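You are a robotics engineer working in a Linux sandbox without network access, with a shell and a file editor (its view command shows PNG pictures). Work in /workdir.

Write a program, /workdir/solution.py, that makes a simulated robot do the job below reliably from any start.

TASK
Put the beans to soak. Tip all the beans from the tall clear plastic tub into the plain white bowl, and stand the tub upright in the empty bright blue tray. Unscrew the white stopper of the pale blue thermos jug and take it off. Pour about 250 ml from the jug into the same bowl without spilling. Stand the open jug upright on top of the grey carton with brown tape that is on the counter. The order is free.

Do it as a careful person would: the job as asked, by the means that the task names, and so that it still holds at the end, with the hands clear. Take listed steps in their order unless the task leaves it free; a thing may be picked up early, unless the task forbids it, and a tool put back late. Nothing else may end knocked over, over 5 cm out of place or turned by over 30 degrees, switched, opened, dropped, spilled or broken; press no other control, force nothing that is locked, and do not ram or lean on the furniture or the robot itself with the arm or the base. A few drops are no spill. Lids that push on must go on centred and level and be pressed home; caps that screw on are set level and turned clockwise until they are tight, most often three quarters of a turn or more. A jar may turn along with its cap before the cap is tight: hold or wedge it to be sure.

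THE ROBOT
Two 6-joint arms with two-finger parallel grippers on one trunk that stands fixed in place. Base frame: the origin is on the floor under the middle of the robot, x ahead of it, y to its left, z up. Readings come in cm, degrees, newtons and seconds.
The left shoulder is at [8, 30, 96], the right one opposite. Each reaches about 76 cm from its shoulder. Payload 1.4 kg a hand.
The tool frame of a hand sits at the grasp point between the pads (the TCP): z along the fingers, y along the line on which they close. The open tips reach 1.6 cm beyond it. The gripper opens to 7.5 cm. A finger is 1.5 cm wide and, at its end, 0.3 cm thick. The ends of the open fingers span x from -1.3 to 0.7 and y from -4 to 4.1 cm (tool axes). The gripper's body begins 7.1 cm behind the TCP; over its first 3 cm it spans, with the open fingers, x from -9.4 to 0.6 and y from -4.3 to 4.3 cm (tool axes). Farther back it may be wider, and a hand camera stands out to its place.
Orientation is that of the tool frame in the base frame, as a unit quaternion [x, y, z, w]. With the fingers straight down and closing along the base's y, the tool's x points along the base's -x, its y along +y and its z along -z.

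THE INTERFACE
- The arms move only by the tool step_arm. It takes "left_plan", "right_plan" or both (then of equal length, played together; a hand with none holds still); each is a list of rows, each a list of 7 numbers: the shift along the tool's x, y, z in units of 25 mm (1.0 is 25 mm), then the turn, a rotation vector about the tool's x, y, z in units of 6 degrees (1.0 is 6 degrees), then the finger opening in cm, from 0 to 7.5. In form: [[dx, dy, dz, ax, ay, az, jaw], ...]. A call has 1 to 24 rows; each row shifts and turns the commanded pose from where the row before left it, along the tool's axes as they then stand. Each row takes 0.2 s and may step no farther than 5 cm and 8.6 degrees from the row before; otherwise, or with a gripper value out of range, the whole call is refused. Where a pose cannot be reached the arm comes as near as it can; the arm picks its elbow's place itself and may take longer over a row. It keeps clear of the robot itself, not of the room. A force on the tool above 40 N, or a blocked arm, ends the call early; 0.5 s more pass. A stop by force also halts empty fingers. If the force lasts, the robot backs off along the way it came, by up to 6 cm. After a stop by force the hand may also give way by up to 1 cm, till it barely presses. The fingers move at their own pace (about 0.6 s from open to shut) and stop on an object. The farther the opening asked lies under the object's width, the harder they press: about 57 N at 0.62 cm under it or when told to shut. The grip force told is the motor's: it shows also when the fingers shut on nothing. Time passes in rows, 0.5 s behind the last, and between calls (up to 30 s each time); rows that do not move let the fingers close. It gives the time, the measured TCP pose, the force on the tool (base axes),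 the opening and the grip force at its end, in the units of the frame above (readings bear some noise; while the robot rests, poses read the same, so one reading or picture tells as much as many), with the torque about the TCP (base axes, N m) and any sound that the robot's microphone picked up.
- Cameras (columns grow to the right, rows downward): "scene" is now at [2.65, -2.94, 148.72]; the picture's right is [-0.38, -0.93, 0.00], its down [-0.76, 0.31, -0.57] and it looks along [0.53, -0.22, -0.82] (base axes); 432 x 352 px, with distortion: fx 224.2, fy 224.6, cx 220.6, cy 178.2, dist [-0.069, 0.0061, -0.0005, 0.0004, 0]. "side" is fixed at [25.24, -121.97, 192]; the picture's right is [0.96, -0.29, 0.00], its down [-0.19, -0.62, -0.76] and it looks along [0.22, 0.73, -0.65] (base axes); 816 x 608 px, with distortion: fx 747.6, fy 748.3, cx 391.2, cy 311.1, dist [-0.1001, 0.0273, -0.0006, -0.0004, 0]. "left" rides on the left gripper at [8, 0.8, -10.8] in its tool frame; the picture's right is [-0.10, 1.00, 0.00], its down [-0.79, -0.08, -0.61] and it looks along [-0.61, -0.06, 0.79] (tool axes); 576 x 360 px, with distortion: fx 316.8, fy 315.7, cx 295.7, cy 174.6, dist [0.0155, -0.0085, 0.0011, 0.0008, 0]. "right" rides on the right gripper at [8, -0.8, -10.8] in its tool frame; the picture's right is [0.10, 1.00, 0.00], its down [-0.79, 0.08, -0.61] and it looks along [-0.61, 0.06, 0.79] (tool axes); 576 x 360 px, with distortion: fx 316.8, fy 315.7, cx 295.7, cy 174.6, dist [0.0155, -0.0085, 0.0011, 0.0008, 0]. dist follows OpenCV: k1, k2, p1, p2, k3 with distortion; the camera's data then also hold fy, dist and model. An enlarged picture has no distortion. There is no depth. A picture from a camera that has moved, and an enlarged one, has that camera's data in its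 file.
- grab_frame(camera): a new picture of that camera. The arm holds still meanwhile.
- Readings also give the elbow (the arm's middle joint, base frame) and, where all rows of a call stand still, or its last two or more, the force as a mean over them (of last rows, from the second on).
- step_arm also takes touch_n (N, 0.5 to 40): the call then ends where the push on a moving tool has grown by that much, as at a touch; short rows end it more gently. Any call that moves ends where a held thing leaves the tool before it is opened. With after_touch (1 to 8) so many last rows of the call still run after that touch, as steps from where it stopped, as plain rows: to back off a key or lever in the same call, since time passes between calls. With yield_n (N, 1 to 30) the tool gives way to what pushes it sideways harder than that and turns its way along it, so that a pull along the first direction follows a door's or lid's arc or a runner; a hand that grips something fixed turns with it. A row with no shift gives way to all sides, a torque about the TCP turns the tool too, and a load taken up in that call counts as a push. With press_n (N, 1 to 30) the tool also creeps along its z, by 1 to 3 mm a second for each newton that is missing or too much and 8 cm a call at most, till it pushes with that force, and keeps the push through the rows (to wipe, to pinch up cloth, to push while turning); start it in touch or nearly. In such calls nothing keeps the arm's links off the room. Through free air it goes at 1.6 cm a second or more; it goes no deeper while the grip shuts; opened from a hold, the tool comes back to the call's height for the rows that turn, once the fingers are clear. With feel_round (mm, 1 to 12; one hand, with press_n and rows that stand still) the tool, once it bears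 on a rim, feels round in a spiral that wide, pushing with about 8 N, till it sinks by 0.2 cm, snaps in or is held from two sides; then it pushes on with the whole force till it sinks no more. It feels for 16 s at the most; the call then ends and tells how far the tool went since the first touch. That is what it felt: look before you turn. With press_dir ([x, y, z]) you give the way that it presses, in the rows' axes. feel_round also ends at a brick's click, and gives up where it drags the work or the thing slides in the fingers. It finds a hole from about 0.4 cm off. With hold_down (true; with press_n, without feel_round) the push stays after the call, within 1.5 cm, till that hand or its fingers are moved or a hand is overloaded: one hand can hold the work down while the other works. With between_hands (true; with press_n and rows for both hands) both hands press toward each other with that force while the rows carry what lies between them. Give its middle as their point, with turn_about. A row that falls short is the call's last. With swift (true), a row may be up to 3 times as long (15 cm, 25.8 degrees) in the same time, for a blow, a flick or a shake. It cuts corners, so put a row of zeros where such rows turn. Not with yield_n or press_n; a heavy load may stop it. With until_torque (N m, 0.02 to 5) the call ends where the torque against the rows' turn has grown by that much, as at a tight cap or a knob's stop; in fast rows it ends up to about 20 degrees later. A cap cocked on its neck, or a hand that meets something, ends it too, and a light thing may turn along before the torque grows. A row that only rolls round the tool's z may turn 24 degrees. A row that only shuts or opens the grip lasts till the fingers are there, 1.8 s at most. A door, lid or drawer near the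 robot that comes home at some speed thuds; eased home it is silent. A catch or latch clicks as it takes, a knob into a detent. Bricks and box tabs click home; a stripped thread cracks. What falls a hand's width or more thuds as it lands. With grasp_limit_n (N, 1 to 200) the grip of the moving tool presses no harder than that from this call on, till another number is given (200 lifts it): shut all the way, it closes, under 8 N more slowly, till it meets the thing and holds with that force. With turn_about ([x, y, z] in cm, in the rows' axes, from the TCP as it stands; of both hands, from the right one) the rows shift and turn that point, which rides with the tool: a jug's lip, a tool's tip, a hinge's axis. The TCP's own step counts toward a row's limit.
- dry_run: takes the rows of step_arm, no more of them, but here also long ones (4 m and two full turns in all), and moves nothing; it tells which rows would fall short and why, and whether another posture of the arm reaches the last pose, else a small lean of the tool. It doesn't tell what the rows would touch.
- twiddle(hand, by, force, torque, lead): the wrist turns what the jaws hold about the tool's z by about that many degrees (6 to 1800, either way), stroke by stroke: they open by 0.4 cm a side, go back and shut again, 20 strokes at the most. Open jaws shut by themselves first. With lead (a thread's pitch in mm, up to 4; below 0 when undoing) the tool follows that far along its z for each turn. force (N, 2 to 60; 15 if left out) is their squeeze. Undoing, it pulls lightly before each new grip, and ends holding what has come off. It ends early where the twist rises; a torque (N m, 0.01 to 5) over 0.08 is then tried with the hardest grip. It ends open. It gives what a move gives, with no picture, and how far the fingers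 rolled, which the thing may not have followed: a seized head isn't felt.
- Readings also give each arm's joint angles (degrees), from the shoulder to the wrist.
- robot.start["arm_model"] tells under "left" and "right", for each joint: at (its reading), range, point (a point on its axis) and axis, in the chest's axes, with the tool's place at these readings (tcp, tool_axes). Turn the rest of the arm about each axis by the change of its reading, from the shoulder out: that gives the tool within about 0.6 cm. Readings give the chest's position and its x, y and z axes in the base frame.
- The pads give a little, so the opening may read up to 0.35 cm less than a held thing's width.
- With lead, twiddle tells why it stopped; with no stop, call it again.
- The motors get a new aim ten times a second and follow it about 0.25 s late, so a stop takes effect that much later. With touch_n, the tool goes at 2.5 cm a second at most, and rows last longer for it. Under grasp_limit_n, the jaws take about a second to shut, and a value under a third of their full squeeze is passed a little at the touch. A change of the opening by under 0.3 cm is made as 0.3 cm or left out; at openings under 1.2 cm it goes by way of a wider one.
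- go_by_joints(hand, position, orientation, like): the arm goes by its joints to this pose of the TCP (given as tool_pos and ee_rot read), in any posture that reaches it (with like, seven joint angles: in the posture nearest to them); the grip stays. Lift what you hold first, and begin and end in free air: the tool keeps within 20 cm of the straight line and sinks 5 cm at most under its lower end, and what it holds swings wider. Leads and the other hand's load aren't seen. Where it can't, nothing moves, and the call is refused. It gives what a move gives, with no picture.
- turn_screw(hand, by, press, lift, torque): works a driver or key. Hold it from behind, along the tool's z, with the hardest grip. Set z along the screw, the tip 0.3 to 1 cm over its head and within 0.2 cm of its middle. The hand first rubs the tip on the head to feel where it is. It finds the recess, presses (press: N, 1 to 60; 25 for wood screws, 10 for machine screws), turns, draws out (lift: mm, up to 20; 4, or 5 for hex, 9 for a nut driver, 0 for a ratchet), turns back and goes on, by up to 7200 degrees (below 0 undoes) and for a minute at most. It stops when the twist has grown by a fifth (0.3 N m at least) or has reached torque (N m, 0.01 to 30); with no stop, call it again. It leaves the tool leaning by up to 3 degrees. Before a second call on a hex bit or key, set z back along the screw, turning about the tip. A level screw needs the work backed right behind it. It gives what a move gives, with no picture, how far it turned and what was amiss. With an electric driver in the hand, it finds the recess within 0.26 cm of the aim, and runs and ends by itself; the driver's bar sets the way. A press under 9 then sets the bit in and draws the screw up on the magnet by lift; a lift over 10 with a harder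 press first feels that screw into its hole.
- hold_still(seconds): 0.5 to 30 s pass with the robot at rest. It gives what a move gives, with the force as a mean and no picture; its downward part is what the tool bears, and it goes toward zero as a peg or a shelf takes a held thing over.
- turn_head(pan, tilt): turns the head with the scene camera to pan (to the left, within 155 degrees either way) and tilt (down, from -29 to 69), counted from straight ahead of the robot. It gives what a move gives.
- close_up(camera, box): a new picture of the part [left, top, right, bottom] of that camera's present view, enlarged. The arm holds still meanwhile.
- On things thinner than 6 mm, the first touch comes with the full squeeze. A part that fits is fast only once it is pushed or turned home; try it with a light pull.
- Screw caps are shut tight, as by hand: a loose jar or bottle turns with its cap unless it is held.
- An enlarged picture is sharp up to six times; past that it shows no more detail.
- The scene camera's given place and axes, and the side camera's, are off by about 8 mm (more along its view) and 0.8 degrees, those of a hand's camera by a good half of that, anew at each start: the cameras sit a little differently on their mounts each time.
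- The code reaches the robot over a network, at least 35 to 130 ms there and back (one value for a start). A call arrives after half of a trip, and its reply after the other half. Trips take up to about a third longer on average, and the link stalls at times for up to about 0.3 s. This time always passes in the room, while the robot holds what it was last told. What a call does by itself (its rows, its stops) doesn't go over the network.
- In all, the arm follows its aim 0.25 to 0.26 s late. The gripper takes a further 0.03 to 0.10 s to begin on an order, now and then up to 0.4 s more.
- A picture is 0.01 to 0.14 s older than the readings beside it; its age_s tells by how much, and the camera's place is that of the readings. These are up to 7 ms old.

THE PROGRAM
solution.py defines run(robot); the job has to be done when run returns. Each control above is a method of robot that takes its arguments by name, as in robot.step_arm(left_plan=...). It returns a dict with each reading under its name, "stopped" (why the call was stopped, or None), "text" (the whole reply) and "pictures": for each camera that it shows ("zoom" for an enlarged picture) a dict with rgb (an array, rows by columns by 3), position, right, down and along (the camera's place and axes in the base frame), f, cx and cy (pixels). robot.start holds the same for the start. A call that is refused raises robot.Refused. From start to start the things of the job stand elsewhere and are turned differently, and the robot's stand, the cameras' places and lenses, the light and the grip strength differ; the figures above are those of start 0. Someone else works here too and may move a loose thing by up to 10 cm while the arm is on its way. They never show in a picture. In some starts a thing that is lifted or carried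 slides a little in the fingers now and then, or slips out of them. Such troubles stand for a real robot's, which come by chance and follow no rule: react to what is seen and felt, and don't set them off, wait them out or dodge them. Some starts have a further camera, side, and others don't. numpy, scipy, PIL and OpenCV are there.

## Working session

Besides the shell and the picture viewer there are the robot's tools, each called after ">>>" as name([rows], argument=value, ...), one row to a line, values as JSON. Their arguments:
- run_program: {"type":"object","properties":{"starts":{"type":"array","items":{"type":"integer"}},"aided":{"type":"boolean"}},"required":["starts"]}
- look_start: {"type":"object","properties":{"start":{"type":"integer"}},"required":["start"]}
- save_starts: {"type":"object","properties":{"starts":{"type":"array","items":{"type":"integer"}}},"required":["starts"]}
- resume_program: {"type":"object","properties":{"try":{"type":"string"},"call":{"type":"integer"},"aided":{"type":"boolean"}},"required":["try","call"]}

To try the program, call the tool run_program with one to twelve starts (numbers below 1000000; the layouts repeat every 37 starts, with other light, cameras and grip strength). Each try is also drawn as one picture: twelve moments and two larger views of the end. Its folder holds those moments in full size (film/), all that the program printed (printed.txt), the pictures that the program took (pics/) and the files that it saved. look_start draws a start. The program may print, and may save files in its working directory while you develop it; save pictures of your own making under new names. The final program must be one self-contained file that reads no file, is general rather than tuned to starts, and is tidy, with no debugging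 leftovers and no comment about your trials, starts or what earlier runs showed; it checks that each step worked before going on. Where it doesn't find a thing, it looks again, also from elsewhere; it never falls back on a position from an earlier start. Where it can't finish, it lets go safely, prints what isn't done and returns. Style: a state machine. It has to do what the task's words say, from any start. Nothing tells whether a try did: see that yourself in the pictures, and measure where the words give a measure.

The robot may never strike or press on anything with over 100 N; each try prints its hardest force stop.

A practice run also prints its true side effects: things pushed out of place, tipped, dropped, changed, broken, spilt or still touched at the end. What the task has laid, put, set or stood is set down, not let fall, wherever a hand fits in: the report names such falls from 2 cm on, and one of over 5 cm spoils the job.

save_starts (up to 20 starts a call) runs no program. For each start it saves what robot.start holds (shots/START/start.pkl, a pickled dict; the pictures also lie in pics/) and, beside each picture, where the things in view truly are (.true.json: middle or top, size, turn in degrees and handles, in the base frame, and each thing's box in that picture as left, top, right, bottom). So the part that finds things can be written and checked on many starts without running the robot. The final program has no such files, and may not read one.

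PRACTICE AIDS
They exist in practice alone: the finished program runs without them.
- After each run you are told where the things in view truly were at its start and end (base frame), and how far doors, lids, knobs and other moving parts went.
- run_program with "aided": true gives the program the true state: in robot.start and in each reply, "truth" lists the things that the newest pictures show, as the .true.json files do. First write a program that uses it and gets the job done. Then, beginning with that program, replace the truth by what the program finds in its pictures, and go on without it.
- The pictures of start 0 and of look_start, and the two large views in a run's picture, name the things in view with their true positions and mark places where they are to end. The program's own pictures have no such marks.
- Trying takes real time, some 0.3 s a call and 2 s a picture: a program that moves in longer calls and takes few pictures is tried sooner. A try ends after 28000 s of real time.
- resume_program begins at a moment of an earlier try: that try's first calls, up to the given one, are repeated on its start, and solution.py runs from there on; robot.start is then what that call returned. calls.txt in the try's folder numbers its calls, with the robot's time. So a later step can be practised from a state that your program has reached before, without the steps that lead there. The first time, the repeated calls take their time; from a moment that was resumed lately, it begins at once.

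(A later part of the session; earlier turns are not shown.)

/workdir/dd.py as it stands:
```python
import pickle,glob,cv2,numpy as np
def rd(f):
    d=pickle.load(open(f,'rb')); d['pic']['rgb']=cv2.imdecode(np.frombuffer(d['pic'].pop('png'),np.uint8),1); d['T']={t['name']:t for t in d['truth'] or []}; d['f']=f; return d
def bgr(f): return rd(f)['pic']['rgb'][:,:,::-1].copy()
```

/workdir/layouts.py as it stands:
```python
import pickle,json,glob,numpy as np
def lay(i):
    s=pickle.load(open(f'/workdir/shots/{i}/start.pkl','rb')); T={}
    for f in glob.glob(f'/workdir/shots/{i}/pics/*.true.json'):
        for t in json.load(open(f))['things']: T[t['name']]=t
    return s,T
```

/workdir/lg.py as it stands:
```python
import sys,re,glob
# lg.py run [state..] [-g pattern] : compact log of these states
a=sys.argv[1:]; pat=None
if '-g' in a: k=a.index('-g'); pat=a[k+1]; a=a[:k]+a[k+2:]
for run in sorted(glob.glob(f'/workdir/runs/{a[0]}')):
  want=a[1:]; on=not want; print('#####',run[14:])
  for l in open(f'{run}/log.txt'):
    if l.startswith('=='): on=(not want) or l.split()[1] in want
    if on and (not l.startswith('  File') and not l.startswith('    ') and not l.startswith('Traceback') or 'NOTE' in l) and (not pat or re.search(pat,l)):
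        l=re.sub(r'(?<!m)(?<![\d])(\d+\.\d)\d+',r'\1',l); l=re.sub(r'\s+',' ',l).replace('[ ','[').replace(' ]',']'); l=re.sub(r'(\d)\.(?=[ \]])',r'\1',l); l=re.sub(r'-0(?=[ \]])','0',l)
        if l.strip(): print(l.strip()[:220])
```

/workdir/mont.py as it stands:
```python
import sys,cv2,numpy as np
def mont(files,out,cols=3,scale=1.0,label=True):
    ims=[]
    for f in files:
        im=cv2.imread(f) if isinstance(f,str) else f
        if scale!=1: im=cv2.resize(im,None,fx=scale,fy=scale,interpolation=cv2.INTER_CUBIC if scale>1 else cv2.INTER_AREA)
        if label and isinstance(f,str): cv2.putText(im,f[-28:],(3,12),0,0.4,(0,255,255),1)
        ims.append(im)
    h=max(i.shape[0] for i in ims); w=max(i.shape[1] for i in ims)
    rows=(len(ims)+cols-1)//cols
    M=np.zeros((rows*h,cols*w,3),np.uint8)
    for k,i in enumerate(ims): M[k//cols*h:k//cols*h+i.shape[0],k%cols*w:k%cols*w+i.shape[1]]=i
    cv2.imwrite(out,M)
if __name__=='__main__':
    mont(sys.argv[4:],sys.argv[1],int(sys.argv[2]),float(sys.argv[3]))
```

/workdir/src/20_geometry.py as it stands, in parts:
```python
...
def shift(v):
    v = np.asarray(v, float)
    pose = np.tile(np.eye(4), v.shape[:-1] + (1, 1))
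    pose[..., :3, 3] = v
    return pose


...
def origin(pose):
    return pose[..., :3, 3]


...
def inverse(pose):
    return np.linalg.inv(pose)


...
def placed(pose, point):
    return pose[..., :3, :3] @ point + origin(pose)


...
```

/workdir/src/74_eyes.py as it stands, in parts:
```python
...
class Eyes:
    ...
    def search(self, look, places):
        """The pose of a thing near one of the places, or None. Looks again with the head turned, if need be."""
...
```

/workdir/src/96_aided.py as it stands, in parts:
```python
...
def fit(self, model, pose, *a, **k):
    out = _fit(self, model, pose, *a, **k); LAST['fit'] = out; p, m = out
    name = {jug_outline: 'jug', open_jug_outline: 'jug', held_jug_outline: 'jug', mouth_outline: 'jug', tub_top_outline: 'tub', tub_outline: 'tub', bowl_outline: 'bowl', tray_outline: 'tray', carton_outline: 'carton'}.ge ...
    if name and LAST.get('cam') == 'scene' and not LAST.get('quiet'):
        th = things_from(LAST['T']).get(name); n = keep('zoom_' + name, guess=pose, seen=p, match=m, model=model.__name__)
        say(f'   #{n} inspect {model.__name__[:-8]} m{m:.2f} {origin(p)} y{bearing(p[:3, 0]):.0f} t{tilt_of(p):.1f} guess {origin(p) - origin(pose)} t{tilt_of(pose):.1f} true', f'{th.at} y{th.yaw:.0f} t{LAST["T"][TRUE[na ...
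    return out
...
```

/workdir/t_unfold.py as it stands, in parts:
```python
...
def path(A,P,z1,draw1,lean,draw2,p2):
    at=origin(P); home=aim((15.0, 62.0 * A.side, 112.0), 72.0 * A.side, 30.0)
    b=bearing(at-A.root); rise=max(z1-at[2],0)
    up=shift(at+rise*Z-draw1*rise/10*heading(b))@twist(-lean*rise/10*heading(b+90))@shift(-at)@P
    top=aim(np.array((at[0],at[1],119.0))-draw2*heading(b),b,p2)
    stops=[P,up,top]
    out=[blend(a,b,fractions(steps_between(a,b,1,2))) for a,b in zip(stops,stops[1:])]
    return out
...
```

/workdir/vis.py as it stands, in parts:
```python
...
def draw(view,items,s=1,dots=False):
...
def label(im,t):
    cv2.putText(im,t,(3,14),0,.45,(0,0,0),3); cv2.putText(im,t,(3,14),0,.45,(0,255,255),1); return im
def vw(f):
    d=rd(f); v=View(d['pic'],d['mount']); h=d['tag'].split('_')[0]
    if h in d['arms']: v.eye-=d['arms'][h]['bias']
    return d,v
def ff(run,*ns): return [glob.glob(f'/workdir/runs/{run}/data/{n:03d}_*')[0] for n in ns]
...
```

View /workdir/runs/035_start70/film.png

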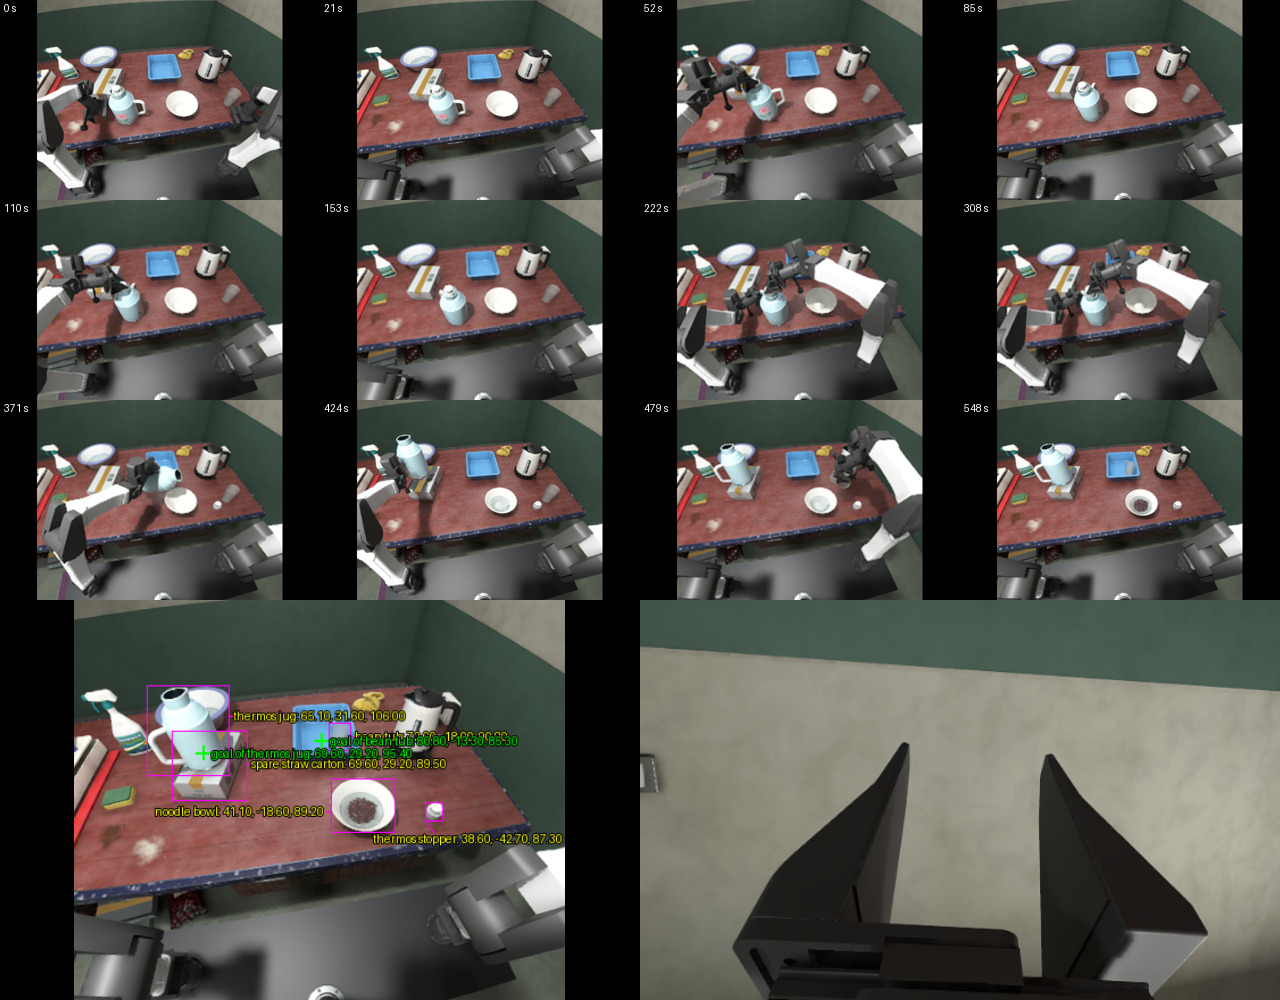

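```bash
cd /workdir && cat src/70_view.py | sed -n '60,130p'; grep -n -A14 "def tub_outline" src/72_models.py; cat > /tmp/rg.py <<'E'
import sys; sys.path.insert(0,'/workdir')
from vis import *
def regauges(pat):
  for run in sorted(glob.glob('/workdir/runs/'+pat)):
    out=[]
    for f in sorted(glob.glob(run+'/data/*t_tub.pkl')):
        d=rd(f); h=d['tag'].split('_')[0]
        if 'tub' not in d['things']: out.append(f)
    if out: yield run,out
if __name__=='__main__':
  for run,fs in regauges(sys.argv[1]):
    o=''
    for f in fs[:6]:
        d=rd(f); a=d['arms'][d['tag'].split('_')[0]]; L=inverse(a['pose'])@d['seen']; up=L[:3,2]; mid=placed(L,5.5*Z)
        o+=' | m%.2f p%.0f r%.0f [%.1f %.1f %.1f]'%(d['match'],np.degrees(np.arctan2(-up[2],-up[0])),np.degrees(up[1]),*mid)
    print(run[14:17],run[23:],o)
E
python /tmp/rg.py '03[345]*'
```

```text
        right, down = np.moveaxis(ends - starts, -1, 0)
        field = self.read(self.edges(blur), (starts + ends) / 2)
        agreement = (field[..., 0] * (down ** 2 - right ** 2) - 2.0 * field[..., 1] * right * down)
        return np.clip(agreement / (right ** 2 + down ** 2 + 1e-9), -0.2, 1.0).mean(-1)

    def fit(self, model, pose, spread, pivot=(0.0, 0.0, 0.0), doubt=0.01):
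        """The pose near the given one at which the model's outline matches best, and that match.

        The spread says how far to search: three shifts, then three turns about the pivot, in the model's axes.
        The doubt is how much better a pose has to match that lies a whole spread away.
        """
        def posed(steps):
            return pose @ shift(steps[..., :3]) @ about(pivot, twist(steps[..., 3:]))

        spread, dice = np.asarray(spread, float), np.random.default_rng(0)
        reach = self.focal[0] * spread[:3].max() / length(carried(pose, np.array([pivot]))[0] - self.eye)
        trials = dice.uniform(-1.0, 1.0, (4000, 6)) * [1.0, 1.0, 1.0, 0.5, 0.5, 0.5]
        best = np.zeros((1, 6))
        for blur in np.geomspace(max(reach / 9.0, 1.5), 1.2, 6).round(1).repeat(2):
            outline = model(self.eye_of(posed(best[0] * spread)))
            scores = self.match(posed(trials * spread), outline, blur) - dot(doubt, trials ** 2)
            best = trials[np.argsort(-scores)[:40]]
            parents = best[dice.integers(40, size=(3, 600))]
            trials = parents[0] + 0.6 * (parents[1] - parents[2]) + dice.normal(size=(600, 6)) * blur / reach / 2.0
            trials = np.vstack([best, np.clip(trials, -1.2, 1.2)])
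        pose = posed(best[0] * spread)
        return pose, float(self.match(pose[None], outline, 1.5)[0])


# Outlines are short strokes (n x 2 ends x 3) in a thing's own frame, as seen from an eye in that frame.

def strokes(corners, spacing):
    """Strokes of about that length along a line through the corners."""
    corners = np.asarray(corners, float)
    way = np.append(0.0, np.cumsum(length(np.diff(corners, axis=0))))
    marks = np.linspace(0.0, way[-1], max(round(way[-1] / spacing), 1) + 1)
    points = np.transpose([np.interp(marks, way, axis) for axis in corners.T])
    return np.stack([points[:-1], points[1:]], 1)


def hoop(radius, height, spacing):
    return strokes(ring(radius, height, 48)[np.arange(-1, 48)], spacing)


def flanks(profile, eye, spacing):
    """Where the sight lines graze a round thing."""
    found = [np.zeros((0, 2, 3))]
    for (r0, h0), (r1, h1) in zip(profile, profile[1:]):
        cosine = (r0 + (r1 - r0) / (h1 - h0) * (eye[2] - h0)) / length(eye[:2])
        for side in (-1.0, 1.0) if abs(cosine) < 1.0 else ():
            out = heading(bearing(eye) + side * math.degrees(math.acos(cosine)))
            found.append(strokes([r0 * out + h0 * Z, r1 * out + h1 * Z], spacing))
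    return np.concatenate(found)


def tube(corners, radius, eye, spacing):
    core = strokes(corners, spacing)
    across = np.cross(core[:, 1] - core[:, 0], core[:, 0] - eye)
    across = scaled(radius / length(across), across)[:, None]
    return np.concatenate([core + across, core - across])


def unhidden(outline, profile, eye):
    """The strokes that the round thing with this profile does not hide."""
    middles = outline.mean(1)
    rays = scaled(1.0 / length(eye - middles), eye - middles)
    probes = middles[:, None] + scaled(np.geomspace(0.5, 22.0, 24), rays[:, None])
    radii, heights = np.transpose(profile)
    return outline[(length(probes[..., :2]) > np.interp(probes[..., 2], heights, radii, 0.0, 0.0) - 0.12).all(-1)]


74:def tub_outline(eye):
75-    ends = np.concatenate([hoop(*TUB_PROFILE[0], 0.6), hoop(*TUB_PROFILE[-1], 0.3)])
76-    return np.concatenate([flanks(TUB_PROFILE, eye, 0.4), unhidden(ends, TUB_PROFILE, eye)])
77-
78-
79-def tub_top_outline(eye):
80-    upper = [(radius_at(TUB_PROFILE, 5.0), 5.0), TUB_PROFILE[-1]]
81-    return np.concatenate([flanks(upper, eye, 0.4), hoop(*TUB_PROFILE[-1], 0.5)])
82-
83-
84-def bowl_outline(eye):
85-    return hoop(BOWL_RADIUS, BOWL_HEIGHT, 0.6)
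86-
87-
88-def corners(size, height):
033 110  | m0.61 p23 r0 [1.3 -0.0 0.4] | m0.58 p22 r-0 [1.1 -0.0 0.5] | m0.55 p24 r0 [1.4 0.0 0.5] | m0.52 p26 r0 [1.0 -0.0 0.6]
033 80  | m0.55 p27 r-1 [1.2 0.1 0.6] | m0.55 p31 r-1 [1.5 0.1 0.7] | m0.59 p25 r0 [1.5 -0.0 0.5] | m0.58 p29 r-1 [1.4 0.0 0.6]
033 83  | m0.60 p26 r-1 [0.9 0.1 0.7] | m0.57 p24 r-1 [1.1 0.1 0.6] | m0.59 p32 r-1 [1.6 0.1 0.4] | m0.58 p31 r-1 [1.1 0.1 0.7]
033 87  | m0.57 p22 r0 [1.4 -0.0 0.7] | m0.62 p25 r1 [1.6 -0.0 0.6] | m0.62 p25 r0 [1.7 -0.0 0.6] | m0.60 p28 r0 [1.2 -0.1 0.9]
033 89  | m0.58 p26 r-1 [0.8 0.1 0.5] | m0.51 p21 r2 [1.2 -0.2 0.2] | m0.55 p21 r2 [1.6 -0.1 0.1] | m0.57 p21 r2 [1.6 -0.2 0.1]
033 91  | m0.53 p29 r-1 [0.9 0.1 0.9] | m0.46 p29 r-0 [0.4 -0.1 -0.2] | m0.36 p24 r1 [0.8 -0.1 -0.5] | m0.54 p19 r1 [3.4 -0.1 1.0]
034 57  | m0.64 p24 r0 [1.1 -0.1 0.7] | m0.65 p21 r0 [1.3 -0.0 0.6] | m0.69 p24 r1 [1.3 -0.1 0.7] | m0.65 p23 r-0 [1.6 -0.1 0.5]
034 59  | m0.60 p27 r-1 [0.9 0.0 0.5] | m0.61 p25 r-1 [1.0 0.0 0.5] | m0.56 p30 r-3 [0.6 0.3 0.8] | m0.57 p28 r-2 [0.6 0.2 0.8]
034 61  | m0.64 p26 r-2 [0.8 0.1 1.1] | m0.59 p26 r-1 [1.1 0.1 1.1] | m0.62 p21 r0 [1.5 -0.1 0.7] | m0.62 p20 r0 [1.2 0.0 0.9]
034 62  | m0.51 p28 r-2 [0.9 0.2 0.9] | m0.53 p29 r0 [1.1 0.1 0.8] | m0.46 p30 r-1 [0.6 0.3 1.0] | m0.51 p29 r-1 [1.0 0.2 0.8]
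034 63  | m0.59 p26 r1 [0.9 0.0 1.2] | m0.55 p28 r1 [1.1 0.0 1.1] | m0.55 p29 r-1 [0.9 0.0 1.1] | m0.63 p27 r0 [0.9 0.0 1.1]
034 64  | m0.61 p27 r-1 [0.8 0.1 0.8] | m0.64 p25 r-0 [1.2 0.0 0.5] | m0.55 p24 r1 [1.1 -0.1 0.5] | m0.55 p27 r-1 [0.8 0.1 0.8]
034 65  | m0.55 p26 r1 [0.8 -0.1 0.7] | m0.61 p27 r0 [0.9 0.0 0.9] | m0.56 p24 r2 [0.5 -0.0 1.1] | m0.64 p24 r2 [0.6 0.0 1.0]
034 67  | m0.57 p29 r-0 [0.5 0.1 0.8] | m0.55 p30 r-1 [0.6 0.0 0.8] | m0.60 p26 r-1 [1.2 0.0 0.5] | m0.61 p27 r-1 [0.6 0.1 0.7]
034 68  | m0.59 p22 r-1 [1.0 0.2 0.7] | m0.61 p26 r-1 [0.8 0.1 0.9] | m0.54 p16 r2 [0.5 0.4 0.9] | m0.59 p22 r0 [1.3 0.1 0.6]
034 71  | m0.56 p30 r-3 [0.8 0.3 1.0] | m0.57 p30 r-2 [1.2 0.1 0.8] | m0.51 p29 r-3 [1.3 0.2 0.7] | m0.52 p35 r-3 [0.0 0.2 1.3]
034 72  | m0.57 p22 r0 [1.7 -0.0 0.3] | m0.39 p25 r-2 [0.7 0.2 0.2] | m0.54 p29 r-1 [3.7 0.1 1.9] | m0.51 p29 r-0 [3.6 0.0 1.9]
035 103  | m0.55 p25 r-0 [1.2 -0.1 0.6] | m0.54 p25 r-0 [1.2 -0.1 0.6] | m0.57 p27 r0 [1.2 -0.1 0.6] | m0.61 p28 r0 [1.0 0.0 0.7]
035 42  | m0.64 p26 r-2 [1.8 0.2 1.7] | m0.61 p30 r-2 [1.4 0.3 2.0] | m0.67 p29 r-2 [1.5 0.1 2.0] | m0.69 p29 r-1 [1.2 0.1 2.3]
035 44  | m0.61 p26 r1 [1.3 0.1 0.6] | m0.59 p29 r1 [0.9 -0.0 0.8] | m0.53 p27 r0 [1.2 0.1 0.7] | m0.61 p27 r1 [1.0 0.0 0.8]
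035 47  | m0.58 p24 r-2 [1.1 0.2 0.5] | m0.56 p26 r-0 [1.4 0.0 0.5] | m0.61 p22 r-0 [1.5 0.1 0.3] | m0.56 p24 r-1 [1.2 0.0 0.5]
035 51  | m0.65 p24 r0 [0.9 0.0 0.9] | m0.64 p23 r-0 [1.2 0.0 0.7] | m0.57 p17 r1 [1.2 0.0 0.4] | m0.60 p21 r1 [0.9 0.0 0.8]
035 58  | m0.42 p27 r2 [0.7 -0.3 0.5] | m0.48 p30 r2 [0.0 -0.3 -0.2] | m0.39 p28 r1 [0.6 -0.1 0.6] | m0.41 p28 r0 [-0.3 -0.0 -0.2]
035 59  | m0.61 p26 r-1 [0.8 0.0 0.6] | m0.61 p25 r-1 [0.8 0.1 0.6] | m0.58 p23 r-0 [1.1 -0.1 0.4] | m0.59 p26 r-2 [0.5 0.2 0.8]
035 63  | m0.56 p26 r-0 [0.9 0.1 0.8] | m0.54 p25 r1 [1.1 -0.1 0.7] | m0.54 p26 r0 [0.1 -0.1 -0.2] | m0.62 p26 r1 [1.2 -0.0 0.6]
035 70  | m0.39 p29 r-2 [0.7 0.1 0.7] | m0.47 p31 r-1 [0.4 -0.1 -0.4] | m0.33 p25 r1 [0.4 -0.1 -0.2] | m0.40 p40 r-2 [0.4 -0.3 0.6]
035 74  | m0.60 p24 r-0 [1.0 -0.0 0.6] | m0.55 p24 r0 [1.3 0.1 0.4] | m0.55 p26 r-0 [1.5 0.1 0.2] | m0.51 p28 r-0 [0.7 -0.1 0.5]
035 75  | m0.56 p28 r-1 [1.4 0.0 0.5] | m0.55 p30 r-1 [1.5 0.0 0.6] | m0.60 p28 r-0 [2.0 0.0 0.3] | m0.56 p27 r0 [1.5 0.0 0.6]
035 97  | m0.61 p30 r1 [1.1 -0.1 0.7] | m0.60 p30 r1 [1.1 -0.1 0.7] | m0.59 p29 r1 [1.1 -0.1 0.7] | m0.57 p28 r1 [0.9 0.1 0.6] | m0.59 p32 r0 [1.0 0.1 0.5] | m0.56 p32 r0 [0.7 0.2 0.6]
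```

```bash
cd /workdir && cat > /tmp/rg2.py <<'E'
import sys; sys.path.insert(0,'/workdir'); sys.path.insert(0,'/tmp')
from rg import *
SP=eval(sys.argv[2]); DB=eval(sys.argv[3]); P=[];M=[]
for run,fs in regauges(sys.argv[1]):
    o=''; L=None; ps=[]; ms=[]
    for f in fs[:4]:
        d,v=vw(f); a=d['arms'][d['tag'].split('_')[0]]
        if L is None: L=a['load']; o+='p%.0f'%np.degrees(np.arctan2(-L[2,2],-L[0,2]))
        seen,m=v.fit(tub_outline,a['pose']@L,SP,5.5*Z,DB)
        if m>0.3: L=inverse(a['pose'])@seen
        up=L[:3,2]; mid=placed(L,5.5*Z); p=np.degrees(np.arctan2(-up[2],-up[0])); ps.append(p); ms.append(mid)
        o+=' | m%.2f p%.0f r%.0f [%.1f %.1f %.1f]'%(m,p,np.degrees(up[1]),*mid)
    P.append(np.std(ps)); M.append(np.std(ms,0))
    if re.search('91|72|70|58|68|71|42',run[23:]): print(run[14:17],run[23:],o)
print('pitch sd',np.mean(P),'mid sd',np.median(M,0))
E
sed -i '1a import re' /tmp/rg2.py; python /tmp/rg2.py '03[345]*' '(2.0,1.5,3.5,4.0,7.0,0.)' 0.035 > /tmp/o1 & python /tmp/rg2.py '03[345]*' '(2.0,1.5,3.5,4.0,7.0,0.)' '[.06,.035,.035,.035,.06,0]' > /tmp/o2; wait; cat /tmp/o1 /tmp/o2
```

```text
033 91 p23 | m0.55 p25 r0 [0.7 0.1 1.0] | m0.46 p29 r-0 [0.4 -0.1 -0.2] | m0.49 p26 r0 [3.5 -0.1 1.5] | m0.45 p26 r-1 [2.0 0.0 2.0]
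034 68 p23 | m0.59 p25 r-1 [1.1 0.2 0.7] | m0.61 p26 r-1 [0.8 0.1 0.9] | m0.50 p25 r1 [0.1 0.3 1.3] | m0.58 p24 r0 [1.1 0.1 0.7]
034 71 p23 | m0.49 p24 r2 [0.9 0.1 1.0] | m0.58 p25 r-0 [1.4 0.1 0.7] | m0.54 p26 r-1 [1.6 -0.1 0.6] | m0.49 p32 r-2 [0.2 0.2 1.2]
034 72 p22 | m0.56 p23 r-0 [1.5 0.1 0.5] | m0.39 p25 r-1 [0.8 0.2 0.3] | m0.54 p29 r-1 [3.7 0.1 1.9] | m0.32 p27 r0 [0.6 -0.1 0.6]
035 42 p23 | m0.62 p25 r-1 [1.9 0.2 1.7] | m0.63 p27 r-1 [1.9 0.1 1.7] | m0.67 p28 r-2 [1.5 0.1 2.1] | m0.69 p29 r-0 [1.2 0.1 2.3]
035 58 p23 | m0.42 p25 r1 [0.9 -0.2 0.4] | m0.57 p28 r1 [2.7 -0.4 2.3] | m0.56 p28 r2 [2.7 -0.1 2.1] | m0.52 p29 r1 [2.8 -0.2 2.0]
035 70 p23 | m0.36 p28 r-0 [0.2 0.0 -0.1] | m0.44 p29 r0 [0.2 0.1 -0.1] | m0.33 p28 r1 [0.7 -0.2 0.7] | m0.32 p28 r1 [0.3 -0.2 0.9]
pitch sd 1.3644901741926982 mid sd [0.2  0.07 0.11]
033 91 p23 | m0.55 p26 r0 [0.7 0.1 1.0] | m0.46 p28 r0 [0.4 -0.1 -0.2] | m0.52 p25 r1 [3.7 -0.1 1.3] | m0.52 p22 r0 [3.3 -0.1 1.1]
034 68 p23 | m0.59 p25 r-1 [1.1 0.2 0.7] | m0.60 p25 r-1 [0.8 0.1 0.9] | m0.50 p25 r1 [0.1 0.3 1.3] | m0.58 p24 r0 [1.1 0.1 0.7]
034 71 p23 | m0.49 p24 r1 [1.0 0.1 0.9] | m0.58 p25 r-0 [1.3 0.1 0.7] | m0.55 p25 r-1 [1.7 -0.0 0.5] | m0.47 p30 r-1 [0.3 0.1 1.2]
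034 72 p22 | m0.55 p22 r0 [1.5 0.1 0.5] | m0.38 p24 r-1 [0.9 0.2 0.4] | m0.54 p29 r-1 [3.7 0.1 1.9] | m0.32 p27 r0 [0.6 -0.1 0.6]
035 42 p23 | m0.61 p25 r-1 [1.8 0.2 1.8] | m0.62 p27 r-1 [1.8 0.1 1.8] | m0.66 p28 r-2 [1.5 0.1 2.1] | m0.68 p29 r-1 [1.2 0.1 2.3]
035 58 p23 | m0.42 p25 r1 [0.9 -0.2 0.4] | m0.46 p27 r1 [0.2 -0.2 -0.4] | m0.38 p27 r1 [-0.2 -0.1 -0.4] | m0.41 p28 r0 [-0.3 -0.0 -0.3]
035 70 p23 | m0.36 p27 r-0 [0.3 0.0 -0.1] | m0.44 p29 r-0 [0.2 0.0 -0.1] | m0.33 p28 r1 [0.7 -0.2 0.7] | m0.32 p28 r1 [0.3 -0.2 0.9]
pitch sd 1.2021635870535314 mid sd [0.2  0.06 0.11]
```

```bash
cd /workdir && cat > /tmp/rg3.py <<'E'
import sys; sys.path.insert(0,'/workdir'); sys.path.insert(0,'/tmp')
from rg import *
for run,fs in regauges(sys.argv[1]):
    o=''
    for f in fs[:4]:
        d=rd(f); a=d['arms'][d['tag'].split('_')[0]]; L=inverse(a['pose'])@d['seen']
        o+=' | op %.2f h%.1f'%(a['opening'],inverse(L)[2,3])
    print(run[14:17],run[23:],o)
E
python /tmp/rg3.py '03[345]*'; grep -n "opening" runs/035_start70/printed.txt | head -3; grep -E "r (lift|travel|follow|glide|settle|set_jaw)" runs/035_start70/log.txt | tail -22 | sed 's/ at .* W/ W/'
```

```text
033 110  | op 7.24 h6.9 | op 7.21 h6.7 | op 7.17 h7.0 | op 7.17 h6.7
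033 80  | op 7.20 h6.8 | op 7.18 h7.1 | op 7.15 h7.1 | op 7.15 h7.0
033 83  | op 7.27 h6.6 | op 7.20 h6.8 | op 7.06 h7.1 | op 7.06 h6.8
033 87  | op 7.27 h7.0 | op 7.27 h7.2 | op 7.24 h7.3 | op 7.24 h6.9
033 89  | op 7.26 h6.4 | op 7.26 h6.7 | op 7.23 h7.0 | op 7.23 h7.1
033 91  | op 7.17 h6.7 | op 7.30 h5.8 | op 7.26 h6.1 | op 7.26 h9.1
034 57  | op 7.13 h6.8 | op 7.13 h6.9 | op 7.13 h6.9 | op 7.13 h7.1
034 59  | op 7.13 h6.6 | op 7.10 h6.6 | op 7.10 h6.4 | op 7.10 h6.4
034 61  | op 7.26 h6.7 | op 7.26 h7.0 | op 7.23 h7.2 | op 7.23 h6.9
034 62  | op 7.20 h6.7 | op 7.20 h6.8 | op 7.18 h6.5 | op 7.18 h6.8
034 63  | op 7.26 h6.8 | op 7.23 h7.0 | op 7.19 h6.8 | op 7.19 h6.8
034 64  | op 7.18 h6.6 | op 7.18 h6.8 | op 7.14 h6.7 | op 7.14 h6.6
034 65  | op 7.24 h6.5 | op 7.08 h6.7 | op 7.04 h6.4 | op 7.04 h6.5
034 67  | op 7.22 h6.3 | op 7.22 h6.5 | op 7.20 h6.8 | op 7.20 h6.4
034 68  | op 7.07 h6.7 | op 7.07 h6.6 | op 7.03 h6.2 | op 7.03 h6.9
034 71  | op 7.12 h6.7 | op 7.12 h6.9 | op 7.07 h7.0 | op 7.07 h6.3
034 72  | op 7.14 h7.2 | op 7.30 h6.2 | op 7.23 h9.6 | op 7.23 h9.6
035 103  | op 7.24 h6.9 | op 7.24 h6.9 | op 7.20 h6.8 | op 7.20 h6.7
035 42  | op 7.36 h7.9 | op 7.20 h7.7 | op 7.15 h7.8 | op 7.15 h7.7
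035 44  | op 7.14 h6.9 | op 7.14 h6.7 | op 7.10 h6.9 | op 7.10 h6.7
035 47  | op 7.24 h6.7 | op 7.24 h7.0 | op 7.21 h7.0 | op 7.21 h6.7
035 51  | op 7.10 h6.6 | op 7.10 h6.9 | op 7.05 h6.8 | op 7.05 h6.6
035 58  | op 7.31 h6.4 | op 7.28 h5.4 | op 7.24 h6.3 | op 7.24 h5.1
035 59  | op 7.10 h6.5 | op 7.10 h6.5 | op 7.04 h6.6 | op 7.04 h6.3
035 63  | op 7.16 h6.7 | op 7.16 h6.8 | op 7.13 h5.5 | op 7.13 h6.9
035 70  | op 7.36 h6.4 | op 7.36 h5.6 | op 7.30 h5.8 | op 7.30 h6.2
035 74  | op 7.16 h6.7 | op 7.09 h6.9 | op 7.06 h6.9 | op 7.06 h6.4
035 75  | op 7.23 h7.0 | op 7.22 h7.1 | op 7.19 h7.4 | op 7.19 h7.1
035 97  | op 7.14 h6.8 | op 7.14 h6.8 | op 7.14 h6.8 | op 7.06 h6.5
 [471 461] r settle W 0.0 op 7.46 F 0
 [473 464] r glide W 0.0 op 7.46 F 0
 [474 464] r settle W 0.0 op 7.46 F 0
 [476 466] r settle W 0.0 op 7.46 F 0
 [478 467] r set_jaw W 0.0 op 7.36 F 43
 [484 472] r lift W 1.5 op 7.36 F 43
 [487 479] r travel W 1.5 op 7.36 F 43
 [489 481] r travel W 1.5 op 7.36 F 43
 [491 482] r settle W 1.5 op 7.36 F 43
 [494 496] r follow W 1.5 op 7.3 F 41
 [495 501] r follow W 1.5 op 7.3 F 40
 [496 502] r glide W 0.3 op 7.3 F 41
 [497 507] r follow W 0.3 op 7.3 F 41
 [499 514] r travel W 0.3 op 7.3 F 41
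 [504 521] r travel W 0.3 op 7.3 F 40
 [505 522] r settle W 0.3 op 7.3 F 40
 [512 526] r glide W 0.3 op 7.3 F 41
 [523 537] r glide W 0.0 op 7.49 F 0
 [524 538] r glide W 0.0 op 7.49 F 0
 [525 540] r glide W 0.0 op 7.49 F 0
 [526 542] r set_jaw W 0.0 op 5.5 F 0
 [527 547] r travel W 0.0 op 5.5 F 0
```

```bash
cd /workdir && cat > /tmp/rg4.py <<'E'
import sys,re; sys.path.insert(0,'/workdir'); sys.path.insert(0,'/tmp')
from rg import *
ims=[]; P=[]
for run,fs in regauges(sys.argv[1]):
    o=''; L=None; ps=[]
    for f in fs[:4]:
        d,v=vw(f); a=d['arms'][d['tag'].split('_')[0]]
        if L is None: L=a['load']
        fits=[v.fit(tub_outline,a['pose']@L@shift(-s*Z),(1.6,1.2,1.2,4.,7.,0.),5.5*Z,0.035) for s in (0.,1.7,3.4,-1.7)]
        k=int(np.argmax([m-0.04*(i>0) for i,(p,m) in enumerate(fits)])); seen,m=fits[k]
        if m>0.3: L=inverse(a['pose'])@seen
        up=L[:3,2]; p=np.degrees(np.arctan2(-up[2],-up[0])); ps.append(p)
        o+=' | k%d m%.2f(%.2f) p%.0f h%.1f x%.1f'%(k,m,fits[0][1],p,inverse(L)[2,3],(origin(L)-(origin(L)@up)*up)[2])
        if re.search('035_start(58|70)',run): ims.append(label(draw(v,[(seen,tub_outline,(0,255,0))]),f[-30:]+' %.2f'%m))
    print(run[14:17],run[23:],o)
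if ims: cv2.imwrite('/tmp/m.png',cv2.resize(np.vstack([np.hstack(ims[:4]),np.hstack(ims[4:8])]),None,fx=.75,fy=.75,interpolation=cv2.INTER_AREA))
E
python /tmp/rg4.py '035*' > /tmp/o1 & python /tmp/rg4.py '03[34]*' > /tmp/o2; wait; cat /tmp/o2 /tmp/o1
```

```text
033 110  | k0 m0.64(0.64) p24 h6.8 x-0.1 | k0 m0.61(0.61) p23 h6.9 x-0.2 | k0 m0.56(0.56) p24 h6.9 x-0.1 | k0 m0.52(0.52) p24 h6.7 x0.1
033 80  | k0 m0.57(0.57) p26 h7.2 x-0.4 | k0 m0.57(0.57) p28 h7.3 x-0.3 | k0 m0.60(0.60) p25 h7.3 x-0.4 | k0 m0.58(0.58) p29 h7.0 x-0.2
033 83  | k0 m0.58(0.58) p26 h6.6 x0.2 | k0 m0.56(0.56) p28 h6.7 x0.0 | k0 m0.57(0.57) p31 h6.9 x-0.1 | k0 m0.58(0.58) p31 h6.8 x0.0
033 87  | k0 m0.57(0.57) p23 h7.1 x0.1 | k0 m0.62(0.62) p24 h7.2 x-0.1 | k0 m0.63(0.63) p25 h7.3 x-0.1 | k0 m0.60(0.60) p28 h6.9 x0.2
033 89  | k0 m0.58(0.58) p26 h6.4 x0.1 | k0 m0.49(0.49) p25 h6.7 x0.0 | k0 m0.54(0.54) p21 h7.0 x-0.5 | k0 m0.59(0.59) p21 h7.0 x-0.4
033 91  | k0 m0.57(0.57) p22 h7.2 x-0.2 | k0 m0.43(0.43) p27 h6.6 x-0.0 | k2 m0.52(0.35) p25 h9.4 x-0.4 | k0 m0.54(0.54) p20 h9.1 x-0.2
034 57  | k0 m0.64(0.64) p24 h6.8 x0.2 | k0 m0.64(0.64) p25 h7.0 x-0.0 | k0 m0.69(0.69) p25 h6.9 x0.1 | k0 m0.65(0.65) p23 h7.1 x-0.2
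034 59  | k0 m0.66(0.66) p25 h6.8 x-0.3 | k0 m0.66(0.66) p22 h7.1 x-0.5 | k0 m0.67(0.67) p22 h7.1 x-0.6 | k0 m0.59(0.59) p25 h6.7 x-0.1
034 61  | k0 m0.61(0.61) p24 h6.7 x0.6 | k0 m0.61(0.61) p25 h7.0 x0.4 | k0 m0.63(0.63) p21 h7.2 x0.1 | k0 m0.66(0.66) p21 h7.2 x0.1
034 62  | k0 m0.53(0.53) p25 h6.9 x0.0 | k0 m0.53(0.53) p27 h6.9 x0.0 | k0 m0.54(0.54) p24 h7.1 x-0.2 | k0 m0.58(0.58) p25 h7.0 x-0.1
034 63  | k0 m0.63(0.63) p25 h7.2 x-0.0 | k0 m0.55(0.55) p27 h7.1 x0.3 | k0 m0.62(0.62) p26 h7.2 x-0.0 | k0 m0.64(0.64) p26 h6.8 x0.5
034 64  | k0 m0.62(0.62) p23 h7.1 x-0.2 | k0 m0.64(0.64) p25 h6.9 x-0.1 | k0 m0.55(0.55) p24 h6.7 x0.0 | k0 m0.60(0.60) p24 h6.8 x-0.0
034 65  | k0 m0.60(0.60) p24 h6.9 x-0.2 | k0 m0.61(0.61) p26 h6.7 x0.4 | k0 m0.57(0.57) p24 h6.4 x0.7 | k0 m0.64(0.64) p24 h6.5 x0.6
034 67  | k0 m0.63(0.63) p25 h6.7 x-0.1 | k0 m0.56(0.56) p26 h6.6 x0.2 | k0 m0.60(0.60) p25 h6.8 x-0.1 | k0 m0.58(0.58) p25 h6.5 x0.1
034 68  | k0 m0.59(0.59) p25 h6.8 x0.2 | k0 m0.60(0.60) p25 h6.6 x0.4 | k1 m0.56(0.50) p23 h7.1 x-0.3 | k0 m0.59(0.59) p22 h6.9 x0.1
034 71  | k0 m0.56(0.56) p24 h7.1 x0.0 | k0 m0.59(0.59) p25 h7.1 x0.1 | k0 m0.56(0.56) p24 h7.4 x-0.4 | k0 m0.57(0.57) p26 h7.4 x-0.5
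034 72  | k0 m0.56(0.56) p23 h7.2 x-0.2 | k2 m0.55(0.38) p29 h9.7 x-0.2 | k0 m0.54(0.54) p29 h9.6 x-0.1 | k0 m0.51(0.51) p28 h9.7 x-0.2
035 103  | k0 m0.58(0.58) p24 h6.9 x-0.0 | k0 m0.54(0.54) p25 h6.9 x-0.0 | k0 m0.63(0.63) p26 h7.1 x-0.3 | k0 m0.60(0.60) p27 h6.7 x0.2
035 42  | k0 m0.62(0.62) p25 h7.9 x0.7 | k0 m0.63(0.63) p26 h8.0 x0.7 | k0 m0.67(0.67) p28 h7.8 x1.0 | k0 m0.68(0.68) p30 h7.7 x1.2
035 44  | k0 m0.62(0.62) p26 h7.1 x-0.3 | k0 m0.58(0.58) p29 h6.9 x-0.1 | k0 m0.55(0.55) p27 h7.1 x-0.3 | k0 m0.61(0.61) p27 h6.7 x0.2
035 47  | k0 m0.58(0.58) p24 h6.7 x-0.0 | k0 m0.56(0.56) p26 h7.0 x-0.1 | k0 m0.62(0.62) p22 h6.9 x-0.3 | k0 m0.56(0.56) p24 h6.7 x-0.0
035 51  | k0 m0.65(0.65) p24 h6.6 x0.4 | k0 m0.64(0.64) p23 h6.9 x0.2 | k0 m0.63(0.63) p20 h7.0 x-0.1 | k0 m0.60(0.60) p21 h6.6 x0.4
035 58  | k2 m0.47(0.42) p29 h9.3 x0.0 | k0 m0.60(0.60) p30 h9.1 x0.2 | k0 m0.56(0.56) p29 h8.8 x0.5 | k0 m0.53(0.53) p29 h8.9 x0.4
035 59  | k0 m0.64(0.64) p24 h6.7 x-0.1 | k0 m0.64(0.64) p24 h6.9 x-0.2 | k0 m0.67(0.67) p22 h6.9 x-0.4 | k0 m0.61(0.61) p23 h6.7 x-0.0
035 63  | k0 m0.61(0.61) p22 h7.2 x-0.3 | k0 m0.54(0.54) p24 h6.8 x0.1 | k0 m0.56(0.56) p24 h7.1 x-0.2 | k0 m0.62(0.62) p25 h6.9 x0.1
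035 70  | k0 m0.39(0.39) p28 h6.5 x0.2 | k0 m0.47(0.47) p30 h5.6 x-0.5 | k0 m0.31(0.31) p28 h5.6 x-0.4 | k0 m0.32(0.32) p29 h6.2 x0.5
035 74  | k0 m0.61(0.61) p23 h6.6 x0.1 | k0 m0.56(0.56) p24 h6.9 x-0.2 | k0 m0.56(0.56) p24 h6.6 x-0.0 | k0 m0.60(0.60) p23 h6.8 x-0.3
035 75  | k0 m0.55(0.55) p26 h7.1 x-0.3 | k0 m0.67(0.67) p27 h7.5 x-0.6 | k0 m0.63(0.63) p27 h7.5 x-0.6 | k0 m0.58(0.58) p30 h7.2 x-0.3
035 97  | k0 m0.61(0.61) p29 h6.8 x0.0 | k0 m0.61(0.61) p30 h6.8 x0.0 | k0 m0.59(0.59) p30 h6.8 x0.0 | k0 m0.62(0.62) p30 h6.8 x-0.3
```

View /tmp/m.png

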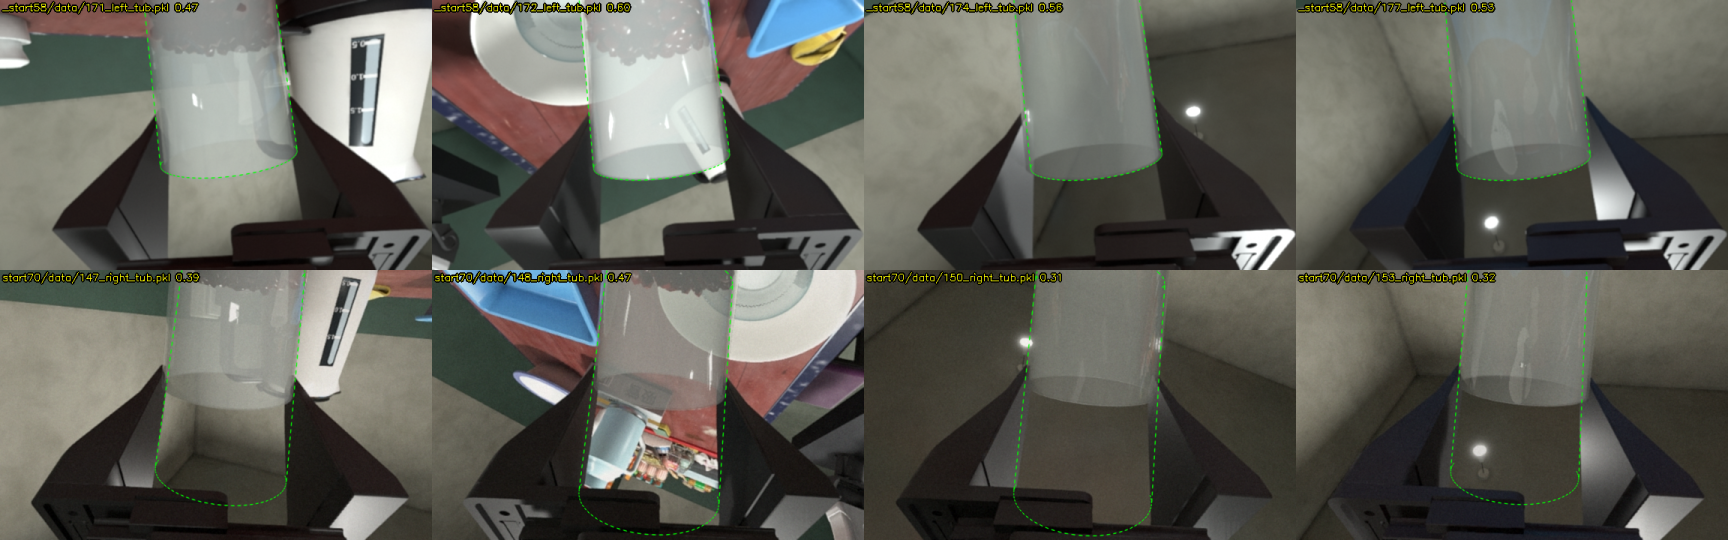

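```bash
cd /workdir && python lg.py '035_start58' take_tub -g 'sight|==|set_jaw|lift' | cut -c1-170; python lg.py '035_start70' take_tub | cut -c1-150; cat > /tmp/v.py <<'E'
import sys; sys.path.insert(0,'/workdir')
from vis import *
rows=[]
for run,ns in (('035_start58',(167,168,169,170)),('035_start70',(143,144,145,146))):
    ims=[]
    for f in ff(run,*ns):
        d,v=vw(f); ims.append(label(draw(v,[(d['guess'],tub_outline,(0,0,255)),(d['seen'],tub_outline,(0,255,0))]),f[-30:]+' %.2f'%d['match']))
    rows.append(np.hstack(ims))
cv2.imwrite('/tmp/m.png',cv2.resize(np.vstack(rows),None,fx=.8,fy=.8,interpolation=cv2.INTER_AREA))
E
python /tmp/v.py
```

```text
##### 035_start58
== take_tub 562 t565 real 2833
#167 sight tub m0.49 off [0.1 1 0.3] rot [-1 0 -1] bias [0 0 0] tub [48.6, -14.5, 90.5] y-82 t0 stopper [40.0, -37.9, 87.3] y162 t0
#168 sight tub m0.66 off [0.4 0.7 0.3] rot [0 0 0] bias [0.5 0.4 0.2] tub [48.6, -14.5, 90.5] y-82 t0 stopper [40.0, -37.9, 87.3] y162 t0
#169 sight tub m0.64 off [0.4 -0.1 -0.2] rot [-1 -1 -1] bias [1.2 0.5 0.5] tub [49.2, -15.2, 90.5] y-97 t0 stopper [40.0, -37.9, 87.3] y162 t0
#170 sight tub m0.62 off [0 0 0] rot [-1 0 -1] bias [1.4 0.2 0.3] tub [49.2, -15.2, 90.5] y-97 t0 stopper [40.0, -37.9, 87.3] y162 t0
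[579 590] l set_jaw at [47.7 -15.4 91.8] err [-0.1 0.1 -0.2] [0 0 0] W 0.0 op 7.0 F 44
[585 595] l lift at [48.5 -15.2 95.5] err [-0.1 0.1 -1.3] [1 1 0] W 1.5 op 7.3 F 48
##### 035_start70
== take_tub 463 t448 real 2596
#139 inspect tub m0.94 [44.1 -53.9 85] y130 t0.2 guess [0 0 0] t0.0 true [43.6 -52.7 85] y173 t0
#140 inspect tub m0.79 [46.6 -56.9 82.3] y129 t2.6 guess [-3.5 3.1 -2.7] t0.0 true [43.6 -52.7 85] y173 t0
#141 inspect tub m0.57 [41.8 -50.6 88] y133 t2.3 guess [2.2 -4.1 3] t0.0 true [43.6 -52.7 85] y173 t0
standing tub [44.1 -54 85] 130
[468 459] r travel at [35.5 -51.5 94.8] err [0.1 -0.2 0.3] [0 0 0] W 0.0 op 7.4 F 0
#142 inspect tub m0.90 [44.1 -54.1 84.9] y130 t0.4 guess [0.1 -0.1 -0.1] t0.0 true [43.6 -52.7 85] y173 t0
[469 459] r settle at [35.5 -51.5 94.8] err [0.1 -0.2 0.3] [0 0 0] W 0.0 op 7.4 F 0
#143 sight tub m0.43 off [-1.8 1.8 2.2] rot [1 1 2] bias [0 0 0] tub [43.6, -52.7, 90.5] y173 t0 stopper [38.6, -42.7, 87.3] y161 t0
[471 461] r glide at [38.7 -52.2 91.9] err [-0.2 0.1 -0.1] [0 0 0] W 0.0 op 7.4 F 0
[471 461] r settle at [38.2 -51.4 92.8] err [-0.2 0.1 -0.1] [0 0 0] W 0.0 op 7.4 F 0
#144 sight tub m0.33 off [-0.1 1 0.3] rot [-3 1 0] bias [-0.7 1.3 1.3] tub [43.6, -52.7, 90.5] y173 t0 stopper [38.6, -42.7, 87.3] y161 t0
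[473 464] r glide at [43.7 -53.9 91.8] err [-0.4 0 -0.2] [0 0 0] W 0.0 op 7.4 F 0
[474 464] r settle at [43.9 -54 91.9] err [-0.2 0 -0.1] [0 0 0] W 0.0 op 7.4 F 0
#145 sight tub m0.38 off [0.7 -0.2 0.8] rot [-2 -8 1] bias [-0.5 2.4 1.7] tub [44.1, -52.8, 90.5] y-179 t0 stopper [38.6, -42.7, 87.3] y161 t0
[476 466] r hop at [44.2 -54 92.1] err [0.1 -0.1 0.1] [0 0 0] W 0.0 op 7.4 F 0
[476 466] r settle at [44.2 -54 92.1] err [0.1 -0.1 0.1] [0 0 0] W 0.0 op 7.4 F 0
#146 sight tub m0.38 off [0.3 -0.1 0.6] rot [-2 -5 -1] bias [0.2 2 2.5] tub [44.3, -52.9, 90.5] y-176 t0 stopper [38.6, -42.7, 87.3] y161 t0
[478 467] r set_jaw at [43.9 -53.9 91.6] err [0.1 -0.1 0.2] [-1 0 0] W 0.0 op 7.3 F 43
[479 468] r relax at [43.9 -53.9 91.6] err [0 0 0] [0 0 0] W 0.0 op 7.3 F 43
[484 472] r lift at [44 -52.8 95.8] err [-0.1 0.1 -0.8] [0 1 0] W 1.5 op 7.3 F 43
```

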